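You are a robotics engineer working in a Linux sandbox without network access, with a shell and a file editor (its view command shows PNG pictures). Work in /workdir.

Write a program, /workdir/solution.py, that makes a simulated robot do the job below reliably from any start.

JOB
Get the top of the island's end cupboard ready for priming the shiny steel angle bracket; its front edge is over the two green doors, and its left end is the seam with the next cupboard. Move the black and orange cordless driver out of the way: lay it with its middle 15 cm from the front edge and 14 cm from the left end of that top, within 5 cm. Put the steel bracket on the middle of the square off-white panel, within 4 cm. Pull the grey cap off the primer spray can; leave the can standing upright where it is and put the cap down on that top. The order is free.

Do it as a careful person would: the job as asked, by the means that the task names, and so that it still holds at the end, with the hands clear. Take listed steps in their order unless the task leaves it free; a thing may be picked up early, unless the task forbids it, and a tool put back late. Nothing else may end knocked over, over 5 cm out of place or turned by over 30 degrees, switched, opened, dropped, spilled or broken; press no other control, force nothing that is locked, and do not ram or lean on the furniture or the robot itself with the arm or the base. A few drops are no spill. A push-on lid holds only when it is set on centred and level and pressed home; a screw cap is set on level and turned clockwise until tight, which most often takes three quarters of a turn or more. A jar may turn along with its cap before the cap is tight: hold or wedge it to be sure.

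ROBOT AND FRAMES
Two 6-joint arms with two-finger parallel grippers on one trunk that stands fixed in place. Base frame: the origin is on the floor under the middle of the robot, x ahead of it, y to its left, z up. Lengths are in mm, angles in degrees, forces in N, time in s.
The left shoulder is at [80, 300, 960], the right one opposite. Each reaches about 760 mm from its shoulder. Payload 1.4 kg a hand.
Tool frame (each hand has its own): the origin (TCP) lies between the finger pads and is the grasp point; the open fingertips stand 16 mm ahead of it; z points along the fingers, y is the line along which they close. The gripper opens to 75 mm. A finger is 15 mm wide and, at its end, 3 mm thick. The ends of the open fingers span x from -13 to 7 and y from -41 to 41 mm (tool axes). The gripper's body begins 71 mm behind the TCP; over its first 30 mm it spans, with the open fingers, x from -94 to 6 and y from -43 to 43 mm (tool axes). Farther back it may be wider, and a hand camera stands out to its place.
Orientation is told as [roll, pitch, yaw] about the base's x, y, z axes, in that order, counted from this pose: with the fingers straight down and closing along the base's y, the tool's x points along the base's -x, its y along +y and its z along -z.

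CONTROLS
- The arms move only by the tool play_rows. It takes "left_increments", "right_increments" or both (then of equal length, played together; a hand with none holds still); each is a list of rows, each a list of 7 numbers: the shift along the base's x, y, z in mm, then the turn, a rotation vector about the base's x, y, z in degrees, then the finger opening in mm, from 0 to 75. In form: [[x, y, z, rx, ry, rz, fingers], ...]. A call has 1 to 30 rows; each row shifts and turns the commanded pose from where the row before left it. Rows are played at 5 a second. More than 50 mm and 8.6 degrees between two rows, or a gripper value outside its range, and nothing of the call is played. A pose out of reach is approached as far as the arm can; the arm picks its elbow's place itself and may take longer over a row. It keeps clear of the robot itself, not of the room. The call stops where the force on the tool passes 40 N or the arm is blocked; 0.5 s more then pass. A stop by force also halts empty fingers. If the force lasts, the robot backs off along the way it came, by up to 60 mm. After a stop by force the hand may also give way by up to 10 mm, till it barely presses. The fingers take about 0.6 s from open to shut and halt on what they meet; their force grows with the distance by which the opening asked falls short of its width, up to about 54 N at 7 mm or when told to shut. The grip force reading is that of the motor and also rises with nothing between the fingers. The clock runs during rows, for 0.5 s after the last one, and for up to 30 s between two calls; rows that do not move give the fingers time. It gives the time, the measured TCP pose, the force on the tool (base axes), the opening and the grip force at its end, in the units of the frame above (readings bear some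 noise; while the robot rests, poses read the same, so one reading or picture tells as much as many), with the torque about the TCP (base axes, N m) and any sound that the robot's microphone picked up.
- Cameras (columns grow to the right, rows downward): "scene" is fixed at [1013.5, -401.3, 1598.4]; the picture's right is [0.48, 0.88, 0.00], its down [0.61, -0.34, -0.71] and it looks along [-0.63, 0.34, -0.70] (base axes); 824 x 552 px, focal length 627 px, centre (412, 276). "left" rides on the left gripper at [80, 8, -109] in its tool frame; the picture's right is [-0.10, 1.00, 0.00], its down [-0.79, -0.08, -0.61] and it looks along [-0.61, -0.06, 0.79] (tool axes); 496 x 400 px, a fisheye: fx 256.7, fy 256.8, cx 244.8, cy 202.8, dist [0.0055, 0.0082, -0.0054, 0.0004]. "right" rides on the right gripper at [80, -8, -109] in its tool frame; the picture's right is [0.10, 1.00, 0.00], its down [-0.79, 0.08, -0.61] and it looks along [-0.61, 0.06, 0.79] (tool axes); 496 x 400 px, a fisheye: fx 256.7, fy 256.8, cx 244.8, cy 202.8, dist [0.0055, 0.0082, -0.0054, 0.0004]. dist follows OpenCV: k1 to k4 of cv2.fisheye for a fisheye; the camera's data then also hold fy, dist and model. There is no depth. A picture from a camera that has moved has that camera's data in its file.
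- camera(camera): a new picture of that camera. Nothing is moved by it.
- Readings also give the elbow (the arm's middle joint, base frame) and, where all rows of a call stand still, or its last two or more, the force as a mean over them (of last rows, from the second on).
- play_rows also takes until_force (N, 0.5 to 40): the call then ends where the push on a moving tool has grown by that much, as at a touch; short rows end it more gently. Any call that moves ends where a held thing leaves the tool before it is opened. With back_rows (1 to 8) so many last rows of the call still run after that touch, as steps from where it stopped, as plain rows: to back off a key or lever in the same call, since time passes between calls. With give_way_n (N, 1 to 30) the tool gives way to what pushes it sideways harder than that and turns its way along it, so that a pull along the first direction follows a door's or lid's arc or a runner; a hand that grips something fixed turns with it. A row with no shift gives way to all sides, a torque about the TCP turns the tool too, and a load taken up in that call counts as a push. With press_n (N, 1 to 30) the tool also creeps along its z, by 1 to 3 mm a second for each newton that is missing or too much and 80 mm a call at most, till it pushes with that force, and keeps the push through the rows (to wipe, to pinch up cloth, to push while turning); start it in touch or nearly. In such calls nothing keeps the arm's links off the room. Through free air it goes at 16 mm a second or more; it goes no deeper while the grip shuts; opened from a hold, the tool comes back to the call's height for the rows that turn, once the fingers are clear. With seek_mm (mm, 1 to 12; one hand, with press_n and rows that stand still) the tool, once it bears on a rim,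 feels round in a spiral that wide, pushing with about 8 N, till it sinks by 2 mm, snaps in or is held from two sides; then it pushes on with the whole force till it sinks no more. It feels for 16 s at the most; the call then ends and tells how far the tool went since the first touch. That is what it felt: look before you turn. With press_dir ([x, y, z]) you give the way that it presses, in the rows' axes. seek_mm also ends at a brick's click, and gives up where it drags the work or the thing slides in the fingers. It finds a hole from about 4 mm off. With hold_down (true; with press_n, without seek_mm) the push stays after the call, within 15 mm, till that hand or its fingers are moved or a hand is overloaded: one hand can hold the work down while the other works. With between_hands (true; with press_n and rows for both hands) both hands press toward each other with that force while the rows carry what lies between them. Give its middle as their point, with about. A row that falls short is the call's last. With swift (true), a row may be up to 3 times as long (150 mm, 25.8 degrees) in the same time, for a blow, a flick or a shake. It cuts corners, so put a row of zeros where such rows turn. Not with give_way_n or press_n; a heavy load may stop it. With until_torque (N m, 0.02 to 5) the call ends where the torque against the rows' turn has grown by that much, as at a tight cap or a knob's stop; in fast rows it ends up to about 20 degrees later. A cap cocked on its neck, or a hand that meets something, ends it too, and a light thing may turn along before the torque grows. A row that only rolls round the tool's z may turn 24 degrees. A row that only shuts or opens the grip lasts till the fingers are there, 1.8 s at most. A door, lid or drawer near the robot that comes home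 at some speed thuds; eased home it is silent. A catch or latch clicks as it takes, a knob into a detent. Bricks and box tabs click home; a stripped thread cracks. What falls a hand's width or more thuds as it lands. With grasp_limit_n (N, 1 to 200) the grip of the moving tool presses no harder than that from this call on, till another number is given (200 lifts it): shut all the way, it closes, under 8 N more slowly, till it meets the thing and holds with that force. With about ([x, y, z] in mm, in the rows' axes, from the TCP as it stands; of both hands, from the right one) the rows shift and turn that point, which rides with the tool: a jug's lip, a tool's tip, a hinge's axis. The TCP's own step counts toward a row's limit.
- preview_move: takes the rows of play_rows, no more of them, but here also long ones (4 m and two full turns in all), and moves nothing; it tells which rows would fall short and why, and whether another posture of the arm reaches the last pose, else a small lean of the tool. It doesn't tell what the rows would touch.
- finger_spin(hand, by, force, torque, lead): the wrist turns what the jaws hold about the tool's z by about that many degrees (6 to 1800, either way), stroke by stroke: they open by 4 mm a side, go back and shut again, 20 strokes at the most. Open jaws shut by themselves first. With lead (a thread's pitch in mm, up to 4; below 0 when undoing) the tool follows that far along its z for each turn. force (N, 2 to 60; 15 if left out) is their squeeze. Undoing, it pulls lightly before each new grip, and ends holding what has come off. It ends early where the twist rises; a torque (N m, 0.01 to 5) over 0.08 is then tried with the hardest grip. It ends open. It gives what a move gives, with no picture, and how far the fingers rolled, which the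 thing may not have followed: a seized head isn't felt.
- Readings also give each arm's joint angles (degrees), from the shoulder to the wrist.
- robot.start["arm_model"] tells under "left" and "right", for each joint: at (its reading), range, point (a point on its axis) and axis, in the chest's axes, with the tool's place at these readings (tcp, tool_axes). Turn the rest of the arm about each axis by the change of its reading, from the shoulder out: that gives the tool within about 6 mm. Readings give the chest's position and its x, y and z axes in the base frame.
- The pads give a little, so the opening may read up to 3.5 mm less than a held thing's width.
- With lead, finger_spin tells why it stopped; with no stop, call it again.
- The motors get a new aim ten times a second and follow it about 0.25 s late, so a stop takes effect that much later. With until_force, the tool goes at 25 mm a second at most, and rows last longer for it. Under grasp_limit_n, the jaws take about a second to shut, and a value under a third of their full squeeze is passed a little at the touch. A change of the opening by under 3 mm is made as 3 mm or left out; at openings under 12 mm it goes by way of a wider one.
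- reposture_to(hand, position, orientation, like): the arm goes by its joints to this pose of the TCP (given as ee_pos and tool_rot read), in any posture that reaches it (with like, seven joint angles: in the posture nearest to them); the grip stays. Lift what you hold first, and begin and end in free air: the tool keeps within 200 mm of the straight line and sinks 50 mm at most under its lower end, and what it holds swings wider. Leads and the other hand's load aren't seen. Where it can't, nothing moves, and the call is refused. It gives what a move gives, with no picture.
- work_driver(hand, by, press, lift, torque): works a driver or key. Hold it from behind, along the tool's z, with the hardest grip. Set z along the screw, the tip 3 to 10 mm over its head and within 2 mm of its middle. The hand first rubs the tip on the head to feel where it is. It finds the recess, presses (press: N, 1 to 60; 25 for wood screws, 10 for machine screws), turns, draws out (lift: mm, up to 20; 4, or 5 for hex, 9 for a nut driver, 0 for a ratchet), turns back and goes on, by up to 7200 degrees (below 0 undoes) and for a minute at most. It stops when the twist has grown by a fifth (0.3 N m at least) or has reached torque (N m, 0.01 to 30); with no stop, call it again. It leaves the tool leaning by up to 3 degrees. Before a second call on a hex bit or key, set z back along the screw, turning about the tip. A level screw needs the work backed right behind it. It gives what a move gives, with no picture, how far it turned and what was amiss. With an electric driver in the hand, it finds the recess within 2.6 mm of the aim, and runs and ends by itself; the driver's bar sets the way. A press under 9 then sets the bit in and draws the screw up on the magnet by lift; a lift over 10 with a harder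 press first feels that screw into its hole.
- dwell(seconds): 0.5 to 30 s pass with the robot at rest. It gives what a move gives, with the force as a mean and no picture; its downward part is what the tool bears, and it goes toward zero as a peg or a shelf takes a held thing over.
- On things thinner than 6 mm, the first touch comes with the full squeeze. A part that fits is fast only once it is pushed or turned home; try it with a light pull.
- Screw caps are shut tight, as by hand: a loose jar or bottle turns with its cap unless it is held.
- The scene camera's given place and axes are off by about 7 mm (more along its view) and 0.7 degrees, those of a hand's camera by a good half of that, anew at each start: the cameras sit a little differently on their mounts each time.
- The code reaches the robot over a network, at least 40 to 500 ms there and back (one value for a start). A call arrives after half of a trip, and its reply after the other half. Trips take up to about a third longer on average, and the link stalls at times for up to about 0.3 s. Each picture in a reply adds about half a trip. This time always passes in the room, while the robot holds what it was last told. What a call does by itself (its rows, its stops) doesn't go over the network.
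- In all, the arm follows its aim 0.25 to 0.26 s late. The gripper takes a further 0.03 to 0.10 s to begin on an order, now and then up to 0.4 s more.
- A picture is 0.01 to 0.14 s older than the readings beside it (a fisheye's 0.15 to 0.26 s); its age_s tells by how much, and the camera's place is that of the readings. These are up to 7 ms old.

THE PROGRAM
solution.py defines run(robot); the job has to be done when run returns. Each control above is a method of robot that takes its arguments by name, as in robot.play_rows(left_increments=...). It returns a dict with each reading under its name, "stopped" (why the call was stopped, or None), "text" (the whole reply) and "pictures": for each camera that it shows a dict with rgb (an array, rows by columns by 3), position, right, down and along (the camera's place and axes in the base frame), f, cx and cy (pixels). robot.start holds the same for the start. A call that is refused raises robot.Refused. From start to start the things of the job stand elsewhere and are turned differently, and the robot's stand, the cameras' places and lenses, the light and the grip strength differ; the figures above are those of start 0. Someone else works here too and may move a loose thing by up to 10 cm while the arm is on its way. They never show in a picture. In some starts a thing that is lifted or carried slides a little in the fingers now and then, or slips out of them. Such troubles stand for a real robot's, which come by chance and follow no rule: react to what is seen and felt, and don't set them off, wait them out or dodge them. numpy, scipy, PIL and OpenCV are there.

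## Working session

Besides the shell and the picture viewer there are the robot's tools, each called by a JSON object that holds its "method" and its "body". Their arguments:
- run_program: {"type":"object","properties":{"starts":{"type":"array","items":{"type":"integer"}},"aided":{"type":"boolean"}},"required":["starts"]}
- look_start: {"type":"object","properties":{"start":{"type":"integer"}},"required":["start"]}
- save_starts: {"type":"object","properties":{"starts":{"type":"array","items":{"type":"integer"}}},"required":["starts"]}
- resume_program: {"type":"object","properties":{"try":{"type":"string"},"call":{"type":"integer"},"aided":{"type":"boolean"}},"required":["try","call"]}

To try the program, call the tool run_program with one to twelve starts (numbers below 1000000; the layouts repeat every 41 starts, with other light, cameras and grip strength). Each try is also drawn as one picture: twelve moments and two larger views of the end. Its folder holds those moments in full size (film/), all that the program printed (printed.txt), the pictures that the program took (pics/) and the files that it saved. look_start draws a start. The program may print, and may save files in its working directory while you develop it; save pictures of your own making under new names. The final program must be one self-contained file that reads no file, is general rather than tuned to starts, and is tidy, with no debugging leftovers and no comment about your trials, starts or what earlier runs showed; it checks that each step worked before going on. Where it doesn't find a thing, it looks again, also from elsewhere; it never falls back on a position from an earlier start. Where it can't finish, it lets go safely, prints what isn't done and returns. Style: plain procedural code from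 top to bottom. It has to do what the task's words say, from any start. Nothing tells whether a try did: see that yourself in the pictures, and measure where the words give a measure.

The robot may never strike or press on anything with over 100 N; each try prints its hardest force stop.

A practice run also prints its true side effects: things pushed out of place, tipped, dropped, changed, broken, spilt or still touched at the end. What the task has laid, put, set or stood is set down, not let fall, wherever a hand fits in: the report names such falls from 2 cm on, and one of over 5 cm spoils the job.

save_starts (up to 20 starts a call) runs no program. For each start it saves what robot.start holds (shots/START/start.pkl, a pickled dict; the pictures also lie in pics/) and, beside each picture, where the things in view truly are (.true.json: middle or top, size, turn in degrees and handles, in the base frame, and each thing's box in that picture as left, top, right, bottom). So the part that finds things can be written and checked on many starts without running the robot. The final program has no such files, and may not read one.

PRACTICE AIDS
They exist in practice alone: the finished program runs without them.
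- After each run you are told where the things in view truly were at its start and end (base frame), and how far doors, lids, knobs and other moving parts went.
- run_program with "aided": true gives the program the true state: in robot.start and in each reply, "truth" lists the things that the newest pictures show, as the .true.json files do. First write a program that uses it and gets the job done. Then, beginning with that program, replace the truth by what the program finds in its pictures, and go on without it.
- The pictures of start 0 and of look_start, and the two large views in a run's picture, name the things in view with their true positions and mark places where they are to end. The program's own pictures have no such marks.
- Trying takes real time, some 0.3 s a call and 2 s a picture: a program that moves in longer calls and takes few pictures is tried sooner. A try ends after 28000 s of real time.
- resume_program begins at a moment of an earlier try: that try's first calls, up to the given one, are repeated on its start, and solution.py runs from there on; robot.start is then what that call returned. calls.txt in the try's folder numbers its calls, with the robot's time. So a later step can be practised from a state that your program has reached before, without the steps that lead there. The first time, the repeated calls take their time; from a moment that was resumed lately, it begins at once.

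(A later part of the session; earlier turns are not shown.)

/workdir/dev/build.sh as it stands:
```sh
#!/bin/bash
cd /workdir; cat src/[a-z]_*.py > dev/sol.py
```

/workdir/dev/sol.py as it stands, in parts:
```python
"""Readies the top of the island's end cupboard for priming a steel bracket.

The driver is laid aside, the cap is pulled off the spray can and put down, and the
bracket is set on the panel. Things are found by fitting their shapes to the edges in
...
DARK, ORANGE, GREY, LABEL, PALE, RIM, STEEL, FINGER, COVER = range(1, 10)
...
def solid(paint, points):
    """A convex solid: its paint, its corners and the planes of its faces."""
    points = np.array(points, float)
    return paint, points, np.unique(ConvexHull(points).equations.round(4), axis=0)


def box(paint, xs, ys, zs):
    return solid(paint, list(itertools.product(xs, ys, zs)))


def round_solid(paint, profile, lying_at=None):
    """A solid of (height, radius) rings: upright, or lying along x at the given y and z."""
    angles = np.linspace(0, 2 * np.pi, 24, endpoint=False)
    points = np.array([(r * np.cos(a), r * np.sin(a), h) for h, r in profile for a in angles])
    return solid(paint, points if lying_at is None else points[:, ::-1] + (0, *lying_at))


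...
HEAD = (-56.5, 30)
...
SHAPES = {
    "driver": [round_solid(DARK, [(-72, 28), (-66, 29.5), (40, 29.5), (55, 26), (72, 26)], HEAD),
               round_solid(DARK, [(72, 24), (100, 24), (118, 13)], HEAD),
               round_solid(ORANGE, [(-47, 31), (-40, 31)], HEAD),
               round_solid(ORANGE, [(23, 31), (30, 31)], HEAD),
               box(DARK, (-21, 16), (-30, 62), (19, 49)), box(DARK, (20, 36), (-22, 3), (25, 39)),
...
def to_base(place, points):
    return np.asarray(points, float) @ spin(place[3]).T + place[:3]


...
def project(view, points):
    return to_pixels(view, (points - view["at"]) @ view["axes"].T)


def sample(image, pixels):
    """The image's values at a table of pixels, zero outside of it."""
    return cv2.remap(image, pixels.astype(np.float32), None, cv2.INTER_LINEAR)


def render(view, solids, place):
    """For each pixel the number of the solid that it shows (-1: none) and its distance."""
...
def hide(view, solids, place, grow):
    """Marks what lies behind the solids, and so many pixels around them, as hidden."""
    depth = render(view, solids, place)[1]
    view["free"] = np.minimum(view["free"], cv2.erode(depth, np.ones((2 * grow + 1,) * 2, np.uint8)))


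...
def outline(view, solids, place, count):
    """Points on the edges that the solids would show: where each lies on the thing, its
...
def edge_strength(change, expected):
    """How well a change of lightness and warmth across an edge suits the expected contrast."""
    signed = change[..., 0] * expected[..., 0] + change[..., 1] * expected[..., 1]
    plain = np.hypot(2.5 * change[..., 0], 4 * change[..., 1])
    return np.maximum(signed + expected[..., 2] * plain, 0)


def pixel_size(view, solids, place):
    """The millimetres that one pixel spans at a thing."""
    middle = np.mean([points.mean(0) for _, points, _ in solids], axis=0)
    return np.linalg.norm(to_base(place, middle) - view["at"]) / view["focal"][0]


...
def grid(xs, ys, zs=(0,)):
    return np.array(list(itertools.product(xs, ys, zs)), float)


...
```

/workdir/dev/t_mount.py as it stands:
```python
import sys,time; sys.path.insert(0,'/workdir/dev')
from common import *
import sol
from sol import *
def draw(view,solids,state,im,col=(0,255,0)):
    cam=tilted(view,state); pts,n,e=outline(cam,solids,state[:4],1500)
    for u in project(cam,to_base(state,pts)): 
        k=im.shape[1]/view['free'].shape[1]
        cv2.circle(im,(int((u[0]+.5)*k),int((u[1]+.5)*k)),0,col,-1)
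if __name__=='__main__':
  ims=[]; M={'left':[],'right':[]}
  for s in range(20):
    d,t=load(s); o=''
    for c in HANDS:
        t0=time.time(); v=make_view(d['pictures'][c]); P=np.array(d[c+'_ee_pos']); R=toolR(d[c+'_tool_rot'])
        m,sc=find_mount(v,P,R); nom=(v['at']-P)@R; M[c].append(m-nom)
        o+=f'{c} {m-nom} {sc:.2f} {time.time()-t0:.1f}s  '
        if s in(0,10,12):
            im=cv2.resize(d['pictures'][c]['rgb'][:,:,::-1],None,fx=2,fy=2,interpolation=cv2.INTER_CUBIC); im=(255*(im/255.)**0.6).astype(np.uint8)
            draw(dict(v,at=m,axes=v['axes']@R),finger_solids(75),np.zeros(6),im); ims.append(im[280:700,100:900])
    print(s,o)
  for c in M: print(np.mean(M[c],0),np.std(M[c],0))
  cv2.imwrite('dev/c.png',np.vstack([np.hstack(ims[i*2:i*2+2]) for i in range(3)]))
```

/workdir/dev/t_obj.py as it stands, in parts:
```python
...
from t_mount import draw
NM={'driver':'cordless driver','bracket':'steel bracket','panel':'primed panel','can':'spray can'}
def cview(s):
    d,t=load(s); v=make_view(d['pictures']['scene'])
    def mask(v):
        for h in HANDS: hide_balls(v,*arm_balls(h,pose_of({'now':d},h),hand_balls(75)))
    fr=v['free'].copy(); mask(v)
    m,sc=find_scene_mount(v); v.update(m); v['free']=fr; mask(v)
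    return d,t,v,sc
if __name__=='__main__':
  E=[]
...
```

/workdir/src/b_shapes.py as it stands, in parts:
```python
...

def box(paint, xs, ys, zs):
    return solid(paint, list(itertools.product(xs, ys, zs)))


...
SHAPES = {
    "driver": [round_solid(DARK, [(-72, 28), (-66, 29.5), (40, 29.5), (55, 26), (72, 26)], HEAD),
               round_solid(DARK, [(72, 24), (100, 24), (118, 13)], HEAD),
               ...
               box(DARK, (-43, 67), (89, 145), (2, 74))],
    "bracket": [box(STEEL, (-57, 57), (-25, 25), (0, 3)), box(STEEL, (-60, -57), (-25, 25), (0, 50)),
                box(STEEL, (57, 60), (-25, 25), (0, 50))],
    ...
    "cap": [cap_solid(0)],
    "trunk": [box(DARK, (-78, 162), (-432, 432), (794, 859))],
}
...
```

View /workdir/dev/c.png

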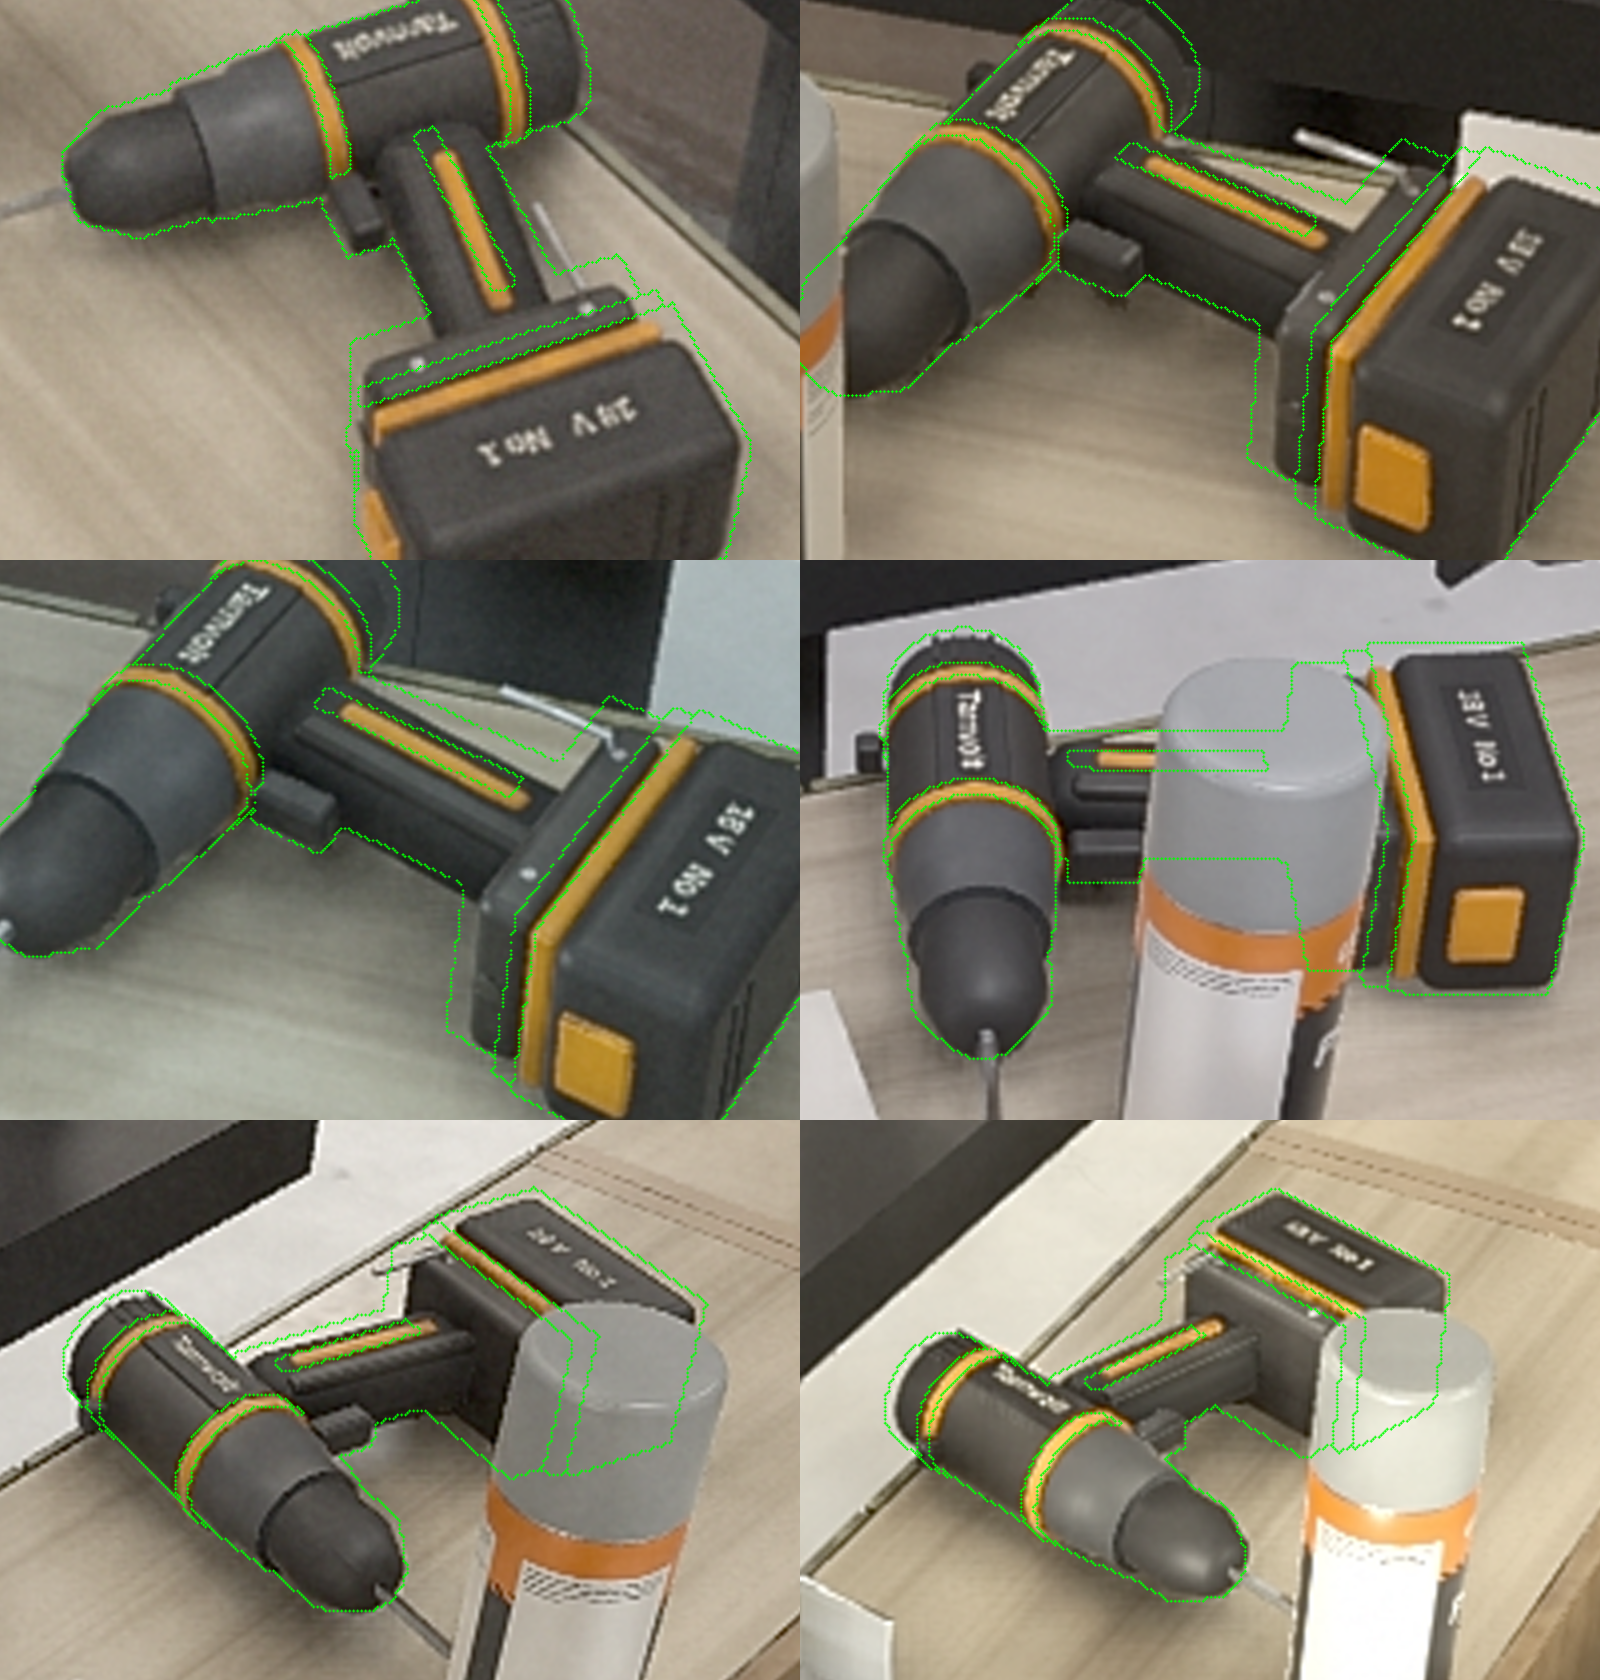

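```bash
cd /workdir; cat > dev/fitshape.py <<'E'
import sys,time; sys.path.insert(0,'/workdir/dev')
from common import *
from sol import *
def tplace(t,n,NM={'driver':'cordless driver','bracket':'steel bracket','panel':'primed panel','can':'spray can'}): return np.r_[t[NM[n]]['centre'][:2],870,t[NM[n]]['yaw']]
def fit(solids,views,reaches=(5,4,3,2,1.5,1,1),sig=1.5,prior=8):
    B=np.array([[p.min(0),p.max(0)] for _,p,_ in solids]); B0=B.copy(); F=[(p-b[0])/(b[1]-b[0]) for (_,p,_),b in zip(solids,B)]
    sh=np.zeros((len(views),3)); ns=len(solids)*6
    for reach in reaches:
        S=[solid(s[0],b[0]+f*(b[1]-b[0])) for s,f,b in zip(solids,F,B)]
        A=[];y=[];W=[];sc=[]
        for vi,(v,pl) in enumerate(views):
            pl=pl+np.r_[sh[vi,:2],0,sh[vi,2]]
            pts,n,e=outline(v,S,pl,500)
            own=np.argmin([np.abs((pts@s[2][:,:3].T+s[2][:,3]).max(1)) for s in S],0)
            P=to_base(pl,pts); u=project(v,P); dist=np.linalg.norm(P-v['at'],axis=1)
            ps=pixel_size(v,S,pl); r=max(1,reach*min(2.5,1.3/ps))
            im=cv2.GaussianBlur(v['tones'],(0,0),0.7); steps=np.arange(-3*r,3*r+.1,0.25)
            line=u[:,None]+steps[:,None]*n[:,None]
            ch=sample(im,line-n[:,None])-sample(im,line+n[:,None])
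            st=edge_strength(ch,e[:,None])*(sample(v['free'],line)>dist[:,None])
            w=(st/(st.max(1,keepdims=True)+0.15))**4*np.exp(-.5*(steps/r)**2)
            off=w@steps/(w.sum(1)+1e-9); wt=w.max(1)
            sc.append(np.tanh(2.5*(st*(np.abs(steps)<=1)).max(1))[sample(v['free'],u[None])[0]>dist].mean())
            J=np.array([((project(v,to_base(pl,pts+d))-u)*n).sum(1) for d in np.eye(3)]).T
            f=(pts-B[own,0])/(B[own,1]-B[own,0])
            a=np.zeros((len(pts),ns+3*len(views)))
            for k in range(3):
                a[np.arange(len(pts)),own*6+k]=J[:,k]*(1-f[:,k]); a[np.arange(len(pts)),own*6+3+k]=J[:,k]*f[:,k]
            for k,d in enumerate(np.eye(4)[[0,1,3]]): a[:,ns+3*vi+k]=((project(v,to_base(pl+d*.1,pts))-u)*n).sum(1)*10
            A.append(a);y.append(off);W.append(wt*min(1,ps)**2)
        A=np.vstack(A);y=np.hstack(y);W=np.hstack(W)/5
        pw=np.r_[np.full(ns,prior**-2.),np.tile([sig**-2,sig**-2,(sig/3)**-2],len(views))]
        x=np.linalg.solve((A.T*W)@A+np.diag(pw),(A.T*W)@y-pw*np.r_[(B-B0).ravel(),sh.ravel()])
        B=B+x[:ns].reshape(B.shape); sh+=x[ns:].reshape(-1,3)
        print(reach,'score %.3f'%np.mean(sc))
    for b,b0 in zip(B,B0): print(b.T.ravel(),'   was',b0.T.ravel())
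    print(sh.mean(0))
def bevel(paint,xs,ys,zs,c):
    return solid(paint,[p for k in range(3) for p in itertools.product(*[(r[0]+c*(i!=k),r[1]-c*(i!=k)) for i,r in enumerate((xs,ys,zs))])])
if __name__=='__main__':
    from t_obj import cview
    V=[];T=[]
    for s in range(20):
        if s in(6,14): continue
        d,t,v,sc=cview(s); T.append((dict(v),np.zeros(4))); hide(v,SHAPES['can'],tplace(t,'can'),3); V.append((v,tplace(t,'driver')))
    S=[round_solid(DARK,[(-72,24),(-62,29),(30,29.5),(50,26),(72,24)],HEAD),round_solid(DARK,[(72,22),(100,22),(112,16),(119,7)],HEAD),
       round_solid(ORANGE,[(-45,31),(-38,31)],HEAD),round_solid(ORANGE,[(25,31),(32,31)],HEAD),
       bevel(DARK,(-21,16),(-30,70),(19,49),7),box(DARK,(20,36),(-22,3),(25,39)),box(ORANGE,(-5.5,0.5),(-12,55),(46,51)),
       bevel(DARK,(-35,57),(69,88),(4,69),3),box(ORANGE,(-39,64),(88,96),(2,72)),bevel(DARK,(-43,67),(96,145),(2,74),5)]
    fit(S,V)
    fit([SHAPES['trunk'][0],box(DARK,(-50,-10),(-20,20),(859,1250))],T,reaches=(8,6,5,4,3,2,1.5,1,1),sig=1,prior=30)
E
python dev/fitshape.py
```

```text
5 score 0.914
4 score 0.945
3 score 0.947
2 score 0.947
1.5 score 0.947
1 score 0.950
1 score 0.949
[-70.8  69.7 -86.  -26.8  -0.2  60. ]    was [-72.   72.  -86.  -27.    0.5  59.5]
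[ 73.9 120.5 -77.5 -35.1   7.6  50.6]    was [ 72.  119.  -78.5 -34.5   8.   52. ]
[-45.2 -35.7 -87.3 -26.8   4.4  60.8]    was [-45.  -38.  -87.5 -25.5  -1.   61. ]
[ 23.2  32.5 -87.7 -24.1  -1.3  60.2]    was [ 25.   32.  -87.5 -25.5  -1.   61. ]
[-22.6  18.2 -27.9  67.4  11.2  48.3]    was [-21.  16. -30.  70.  19.  49.]
[ 21.5  33.8 -22.8   3.1  24.7  38.4]    was [ 20.  36. -22.   3.  25.  39.]
[ -6.6   3.1 -11.4  57.2  49.8  50.2]    was [ -5.5   0.5 -12.   55.   46.   51. ]
[-33.7  58.3  69.2  87.5   4.1  67.7]    was [-35.  57.  69.  88.   4.  69.]
[-34.8  62.5  87.5  96.4   7.5  68.4]    was [-39.  64.  88.  96.   2.  72.]
[-43.   66.6  96.2 146.   -0.6  73. ]    was [-43.  67.  96. 145.   2.  74.]
[ 0.   0.  -0.1]
8 score 0.701
6 score 0.899
5 score 0.902
4 score 0.899
3 score 0.896
2 score 0.899
1.5 score 0.897
1 score 0.897
1 score 0.895
[ -78.2  162.4 -432.2  432.3  794.6  858.8]    was [ -78.  162. -432.  432.  794.  859.]
[ -59.4  -31.4  -21.2   22.6  856.5 1257.7]    was [ -50.  -10.  -20.   20.  859. 1250.]
[-0.  0.  0.]
```

```bash
cd /workdir; python - <<'E'
s=open('src/b_shapes.py').read()
a=s.index('    "driver": ['); b=s.index('    "bracket": [')
s=s[:a]+'''    "driver": [round_solid(DARK, [(-71, 24), (-61, 29), (30, 30), (50, 26), (72, 24)], HEAD),
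               round_solid(DARK, [(72, 21), (101, 21), (113, 15.5), (120, 7)], HEAD),
               round_solid(ORANGE, [(-45, 31), (-36, 31)], HEAD),
               round_solid(ORANGE, [(23, 31), (32, 31)], HEAD),
               box(DARK, (-22.5, 18), (-38, 76), (12, 48.5), 7), box(DARK, (21, 34), (-23, 3), (25, 38)),
               box(ORANGE, (-6, 2.5), (-11, 57), (47, 50.5)),
               box(DARK, (-34, 58), (69, 88), (4, 68), 3), box(ORANGE, (-36, 62.5), (88, 96), (5, 69)),
               box(DARK, (-43, 67), (96, 146), (0, 73), 5)],
'''+s[b:]
s=s.replace('''def box(paint, xs, ys, zs):
    return solid(paint, list(itertools.product(xs, ys, zs)))
''','''def box(paint, xs, ys, zs, bevel=0):
    """A box between the given bounds, with its edges bevelled by so much."""
    corners = np.array(list(itertools.product(xs, ys, zs)), float)
    inward = bevel * np.sign(corners.mean(0) - corners)
    return solid(paint, np.unique(np.vstack([corners + inward * (1 - keep) for keep in np.eye(3)]), axis=0))
''')
s=s.replace('''(794, 859))],''','''(794, 859)), box(DARK, (-59, -31), (-22, 22), (859, 1250))],''')
open('src/b_shapes.py','w').write(s)
E
dev/build.sh; python dev/t_obj.py; python - <<'E'
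import cv2,numpy as np
ims=[cv2.imread('/workdir/dev/o%d.png'%s) for s in (6,14,10,2)]
cv2.imwrite('/workdir/dev/c.png',cv2.resize(np.vstack([np.hstack(ims[:2]),np.hstack(ims[2:])]),None,fx=0.6,fy=0.6,interpolation=cv2.INTER_AREA))
E
```

```text
0 cal 0.88 top [6. 1.] 0 0.75 | can [0.4 0.5]  -0 0.88 | dri [ 1.  -0.5]  -0 0.93 | pan [2.2 0.2]  -0 0.87 | bra [-1.2  0.7]   1 0.84 
1 cal 0.89 top [ 8. -1.] 0 0.71 | can [2.6 1.9]  -0 0.93 | dri [1.7 0.6]  -0 0.94 | pan [ 3.6 -1.5]  -0 0.91 | bra [ 1.2 -0.8]   0 0.82 
2 cal 0.69 top [8. 1.] 0 0.58 | can [-1.6 -2.7]  -0 0.93 | dri [-1.2 -1.9]  -0 0.96 | pan [-1.6 -0.4]  -0 0.80 | bra [-19.8 114.2]  -5 0.72 
3 cal 0.83 top [10.  1.] 0 0.70 | can [1.2 0.4]   0 0.93 | dri [-0.6  0. ]  -0 0.95 | pan [-0.5 -0. ]   0 0.91 | bra [-2.1  0.4]  -1 0.85 
4 cal 0.83 top [12.  3.] 0 0.66 | can [0.6 0.5]   0 0.87 | dri [ 0.6 -0. ]  -0 0.93 | pan [1.4 2. ]   0 0.88 | bra [-0.2  2.3]   0 0.79 
5 cal 0.90 top [4. 1.] 0 0.69 | can [0.3 1.6]  -0 0.91 | dri [-0.   1.2]  -0 0.94 | pan [0.6 0.4]   0 0.90 | bra [-0.1  0.6]   0 0.81 
6 cal 0.75 top [10. -5.] 0 0.62 | can [ 1.  -0.5]   0 0.95 | dri [ 0.5 -1.1]  -0 0.94 | pan [0.9 0.4]   1 0.88 | bra [ 0.5 -1.3]  -0 0.79 
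7 cal 0.81 top [8. 1.] 0 0.75 | can [3.  1.6]   0 0.84 | dri [1.8 0. ]   0 0.87 | pan [2.3 1.9]  -0 0.83 | bra [-3.7  0.6]   2 0.87 
8 cal 0.89 top [16. -1.] 0 0.80 | can [-1.  -1.1]  -0 0.91 | dri [-0.3 -0.6]  -0 0.95 | pan [-0.  -1.3]   0 0.89 | bra [-0.7 -1.7]  -0 0.77 
9 cal 0.81 top [6. 3.] 0 0.73 | can [-0.   3.1]  -0 0.87 | dri [-0.8  1.4]   0 0.97 | pan [0.1 2.4]   0 0.91 | bra [0.2 1.9]   0 0.81 
10 cal 0.88 top [ 2. -7.] 0 0.78 | can [-0.7 -1.9]   0 0.91 | dri [-0.5 -2.1]  -0 0.95 | pan [-1.4 -2.8]  -1 0.91 | bra [235.7  47.9]  -1 0.65 
11 cal 0.87 top [8. 1.] 0 0.79 | can [-0.  -1.6]  -0 0.92 | dri [-0.3 -0.4]   0 0.90 | pan [-0.4 -1.2]  -0 0.88 | bra [-2.4 -0.2]  -0 0.81 
12 cal 0.73 top [8. 1.] 0 0.60 | can [1.6 0.3]   0 0.90 | dri [ 0.4 -1.1]   0 0.90 | pan [0.8 1.7]  -0 0.83 | bra [-1.5  2.4]   2 0.73 
13 cal 0.81 top [ 6. -3.] 0 0.66 | can [ 1.  -5.5]  -0 0.92 | dri [ 1.2 -3.5]  -0 0.89 | pan [ 0.6 -5. ]  -0 0.83 | bra [ 1.3 -2.7]   1 0.82 
14 cal 0.66 top [4. 1.] 0 0.83 | can [-3.1  1.5]  -0 0.91 | dri [-2.3  0.6]   0 0.92 | pan [-1.4 -0.7]   0 0.92 | bra [-1.2  0.2]   0 0.82 
15 cal 0.84 top [ 6. -1.] 0 0.69 | can [-0.8 -2.9]   0 0.82 | dri [-0.6 -1.9]  -0 0.93 | pan [ 0.3 -1.3]  -1 0.88 | bra [-1.1 -0.5]   0 0.80 
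16 cal 0.91 top [ 6. -1.] 0 0.77 | can [0.1 0.5]  -0 0.96 | dri [ 0.5 -0.2]  -0 0.92 | pan [ 0.9 -1.1]  -0 0.94 | bra [ 0.  -0.4]   0 0.87 
17 cal 0.91 top [4. 1.] 0 0.79 | can [-0.1  0.7]  -0 0.88 | dri [-0.3  0. ]   0 0.97 | pan [0.4 0.1]  -0 0.91 | bra [-0.9 -0.6]  -0 0.77 
18 cal 0.81 top [8. 1.] 0 0.74 | can [ 1.3 -1.7]  -0 0.83 | dri [ 0.6 -1.4]   0 0.89 | pan [ 1.1 -0.9]  -0 0.96 | bra [-0.3 -0.5]   0 0.87 
19 cal 0.92 top [6. 1.] 0 0.77 | can [0.3 3.6]  -0 0.97 | dri [0.3 2.2]  -0 0.88 | pan [1.5 1.2]  -0 0.76 | bra [-0.9  2. ]  -1 0.89 
[ 7.   1.   0.3  0.4  0.1 -0.3  0.6 -0.2 -0.8  0.3] [1.5 0.  1.3 1.9 0.8 1.2 1.1 1.5 1.1 1.5]
```

View /workdir/dev/c.png

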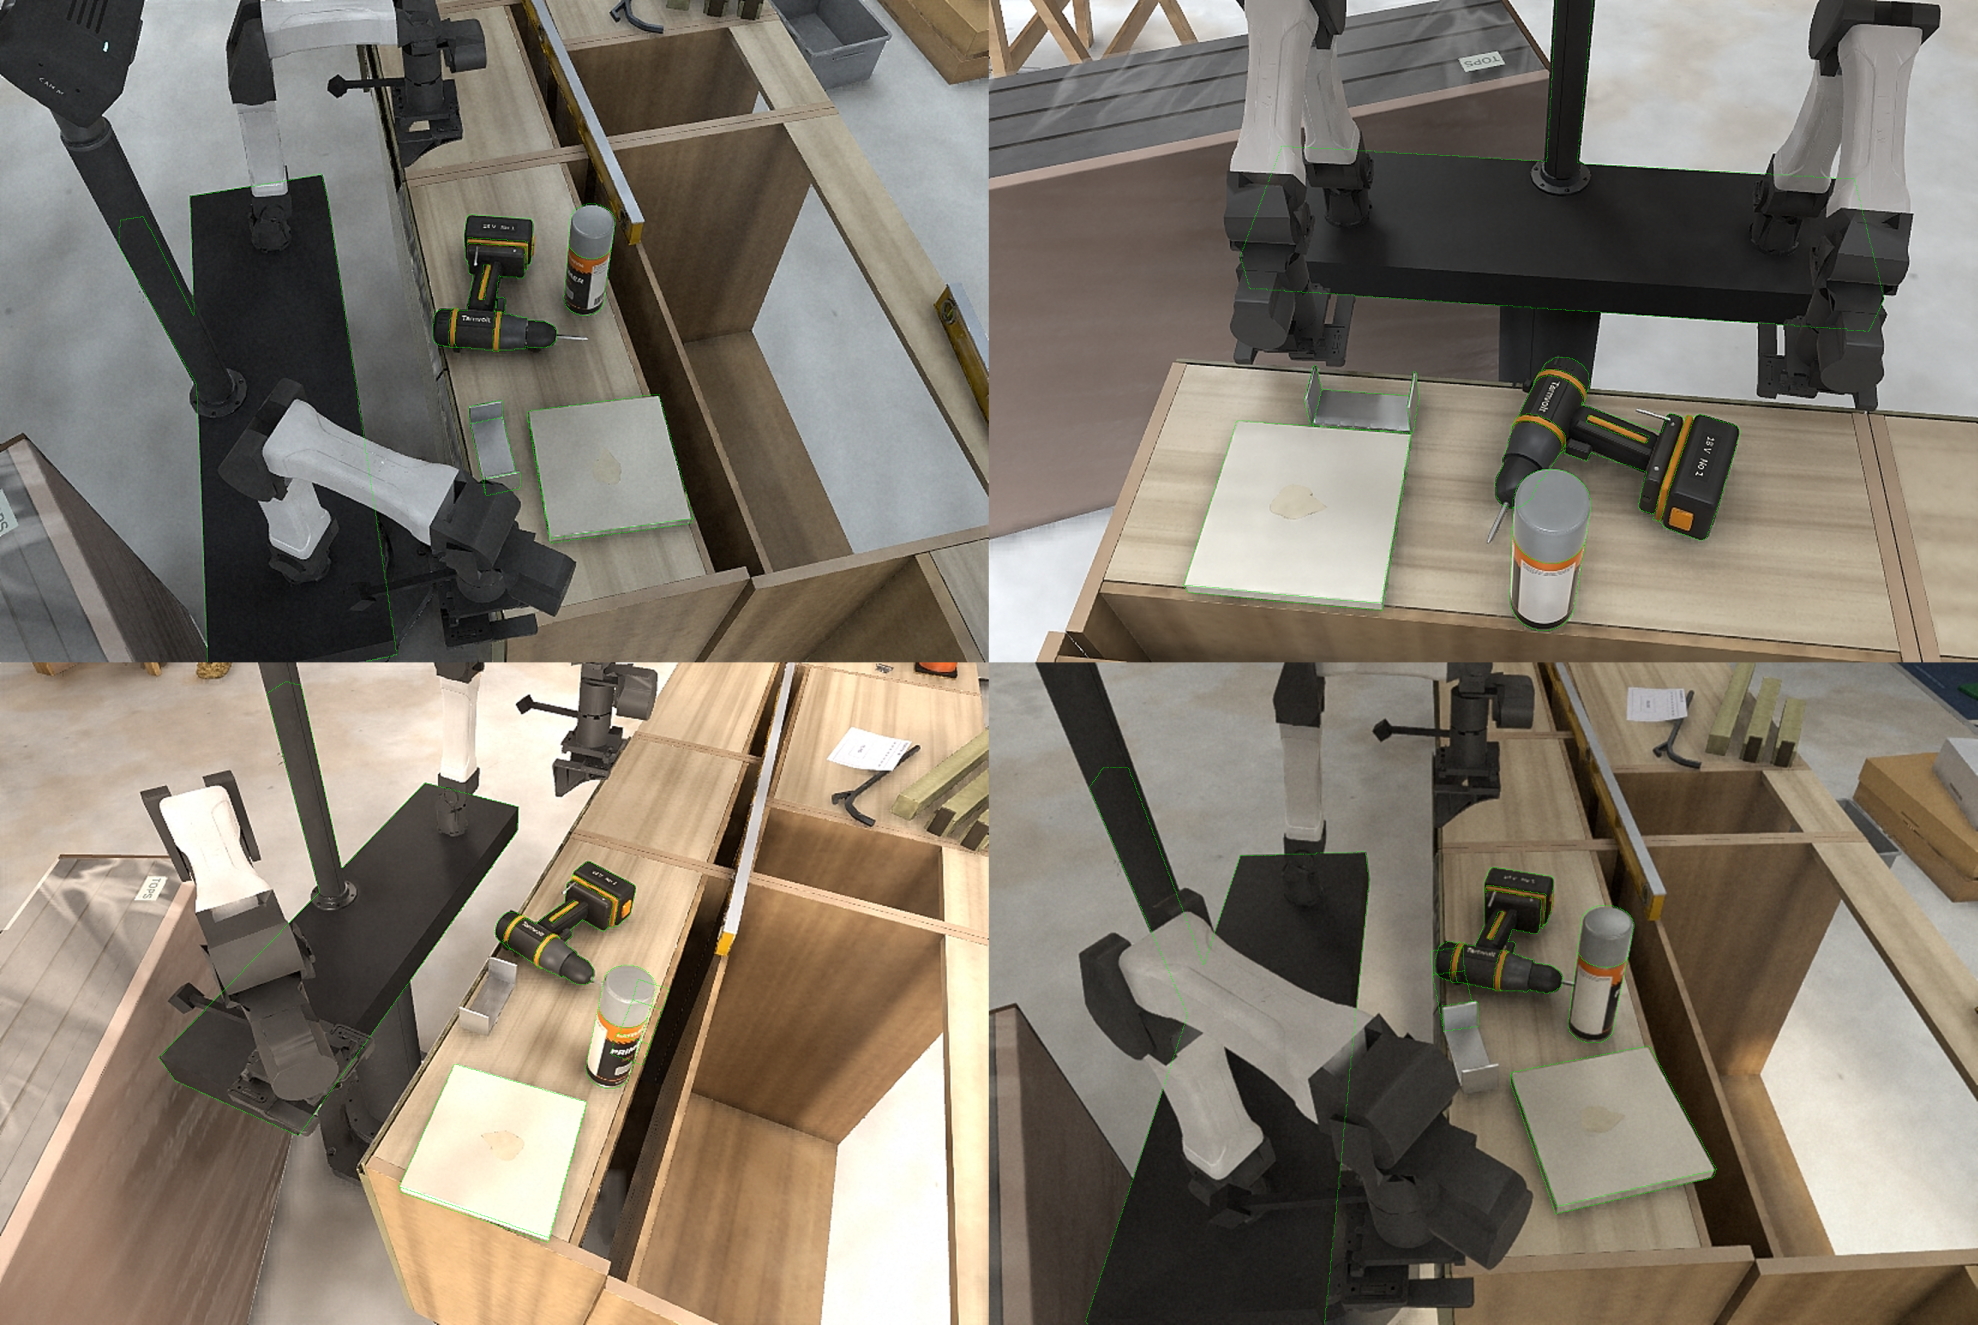

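```bash
cd /workdir; cat > dev/t_col.py <<'E'
import sys,time; sys.path.insert(0,'/workdir/dev')
from common import *
from sol import *
from t_obj import cview,NM
from fitshape import tplace
np.set_printoptions(precision=2)
N={DARK:'dark',ORANGE:'or',GREY:'grey',PALE:'pale',STEEL:'steel'}
def stats(v,t,tag):
    c=t['island end cupboard top']['top']
    P=grid(np.arange(-130,131,10),np.arange(-400,401,10))+c
    o={}
    for n in('can','driver','bracket','panel'):
        wh,dp=render(v,SHAPES[n],tplace(t,n)); pa=np.array([s[0] for s in SHAPES[n]]+[0])[wh]
        for p in N:
            m=cv2.erode(((pa==p)&(v['free']>dp)).astype(np.uint8),np.ones((3,3),np.uint8))>0
            if m.sum()>20: o[p]=v['tones'][m]
        hide(v,SHAPES[n],tplace(t,n),2)
    u=project(v,P)[None]; ok=sample(v['free'],u)[0]>np.linalg.norm(P-v['at'],axis=1)
    w=sample(v['tones'],u)[0][ok]; w0=np.median(w,0)
    print(tag,'wood',w0,np.percentile(w[:,1]-w0[1],[5,95]),*[f"{N[p]} L{np.percentile(o[p][:,0]-w0[0],[10,90])} W{np.percentile(o[p][:,1]-w0[1],[10,90])}" for p in (DARK,GREY,STEEL,PALE) if p in o])
for s in range(20):
    d,t,v,sc=cview(s); stats(v,t,s)
E
python dev/t_col.py | sed 's/  */ /g'
```

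```text
0 wood [5.1 0.16] [-0.04 0.05] dark L[-1.42 -0.69] W[-0.19 0. ] grey L[-0.35 -0.09] W[-0.21 -0.16] steel L[-0.59 -0.29] W[-0.15 -0.06] pale L[0.17 0.25] W[-0.13 -0.11]
1 wood [5.13 0.18] [-0.04 0.05] dark L[-1.41 -0.6 ] W[-0.2 -0.05] grey L[-0.17 -0.04] W[-0.22 -0.18] steel L[-0.42 -0.09] W[-0.2 -0.09] pale L[0.17 0.28] W[-0.13 -0.11]
2 wood [4.85 0.26] [-0.06 0.07] dark L[-1.39 -0.55] W[-0.21 -0.01] grey L[-0.32 0.24] W[-0.24 -0.16] steel L[-0.14 0.19] W[-0.26 -0.09] pale L[0.17 0.34] W[-0.15 -0.11]
3 wood [4.99 0.19] [-0.03 0.05] dark L[-1.38 -0.55] W[-0.22 -0.07] grey L[-0.16 0. ] W[-0.24 -0.2 ] steel L[-0.28 0.01] W[-0.24 -0.14] pale L[0.22 0.36] W[-0.15 -0.14]
4 wood [5.02 0.26] [-0.04 0.05] dark L[-1.24 -0.66] W[-0.21 -0.07] grey L[-0.52 -0.03] W[-0.23 -0.13] steel L[-0.37 0.05] W[-0.23 -0.03] pale L[0.22 0.28] W[-0.14 -0.12]
5 wood [5.13 0.16] [-0.02 0.05] dark L[-1.44 -0.62] W[-0.2 -0.05] grey L[-0.27 -0.04] W[-0.23 -0.19] steel L[-0.64 -0.04] W[-0.22 -0.11] pale L[0.17 0.28] W[-0.14 -0.12]
6 wood [4.94 0.15] [-0.06 0.05] dark L[-1.35 -0.6 ] W[-0.2 -0.06] grey L[-0.4 0.18] W[-0.23 -0.17] steel L[-0.22 0.15] W[-0.22 -0.18] pale L[0.14 0.29] W[-0.14 -0.1 ]
7 wood [5.03 0.32] [-0.04 0.05] dark L[-1.37 -0.7 ] W[-0.2 -0.01] grey L[-0.35 0.11] W[-0.24 -0.17] steel L[-0.42 0.25] W[-0.24 -0.14] pale L[0.13 0.24] W[-0.15 -0.12]
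8 wood [5.15 0.26] [-0.03 0.06] dark L[-1.48 -0.68] W[-0.19 -0.04] grey L[-0.32 -0.05] W[-0.23 -0.15] steel L[-0.37 -0.14] W[-0.19 -0.05] pale L[0.21 0.34] W[-0.15 -0.12]
9 wood [4.99 0.15] [-0.03 0.06] dark L[-1.41 -0.58] W[-0.2 -0.04] grey L[-0.25 0.02] W[-0.23 -0.16] steel L[-0.23 0.01] W[-0.23 -0.1 ] pale L[0.23 0.31] W[-0.14 -0.13]
10 wood [5.28 0.32] [-0.03 0.07] dark L[-1.34 -0.48] W[-0.19 -0. ] grey L[-0.05 0.11] W[-0.22 -0.18] steel L[-0.32 0.04] W[-0.23 -0.12] pale L[0.24 0.3 ] W[-0.26 -0.14]
11 wood [5.03 0.27] [-0.05 0.06] dark L[-1.58 -0.65] W[-0.19 -0.06] grey L[-0.4 -0.09] W[-0.22 -0.16] steel L[-0.38 -0.04] W[-0.23 -0.06] pale L[0.17 0.27] W[-0.14 -0.12]
12 wood [4.98 0.1 ] [-0.05 0.05] dark L[-1.3 -0.66] W[-0.2 -0.03] grey L[-0.3 0.25] W[-0.23 -0.18] steel L[-0.7 -0.34] W[-0.21 -0.15] pale L[0.3 0.4] W[-0.15 -0.13]
13 wood [5.2 0.2] [-0.02 0.04] dark L[-1.13 -0.42] W[-0.21 0.14] grey L[0.02 0.21] W[-0.22 -0.2 ] steel L[-0.42 -0.09] W[-0.2 -0.06] pale L[0.27 0.34] W[-0.14 -0.12]
14 wood [5.1 0.2] [-0.06 0.06] dark L[-1.42 -0.66] W[-0.21 -0.03] grey L[-0.15 -0.03] W[-0.23 -0.17] steel L[-0.5 0.02] W[-0.21 -0.13] pale L[0.21 0.39] W[-0.15 -0.13]
15 wood [5.04 0.27] [-0.03 0.05] dark L[-1.21 -0.67] W[-0.21 -0.06] grey L[-0.45 0.01] W[-0.23 -0.13] steel L[-0.3 0.19] W[-0.24 -0.04] pale L[0.25 0.33] W[-0.15 -0.13]
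16 wood [4.93 0.18] [-0.05 0.04] dark L[-1.4 -0.61] W[-0.21 -0.08] grey L[-0.17 -0.05] W[-0.23 -0.19] steel L[-0.5 -0.14] W[-0.19 -0.1 ] pale L[0.17 0.27] W[-0.14 -0.12]
17 wood [5.17 0.25] [-0.02 0.05] dark L[-1.54 -0.7 ] W[-0.2 -0.01] grey L[-0.44 -0.05] W[-0.22 -0.15] steel L[-0.37 -0.21] W[-0.21 -0.05] pale L[0.19 0.27] W[-0.13 -0.12]
18 wood [5.15 0.17] [-0.04 0.05] dark L[-1.42 -0.68] W[-0.2 0.05] grey L[-0.32 -0.05] W[-0.21 -0.17] steel L[-0.69 -0.29] W[-0.18 -0.08] pale L[0.17 0.3 ] W[-0.13 -0.11]
19 wood [5.13 0.33] [-0.04 0.07] dark L[-1.24 -0.41] W[-0.21 -0.06] grey L[0.01 0.33] W[-0.23 -0.21] steel L[-0.12 0.15] W[-0.25 -0.15] pale L[0.18 0.35] W[-0.17 -0.12]
```

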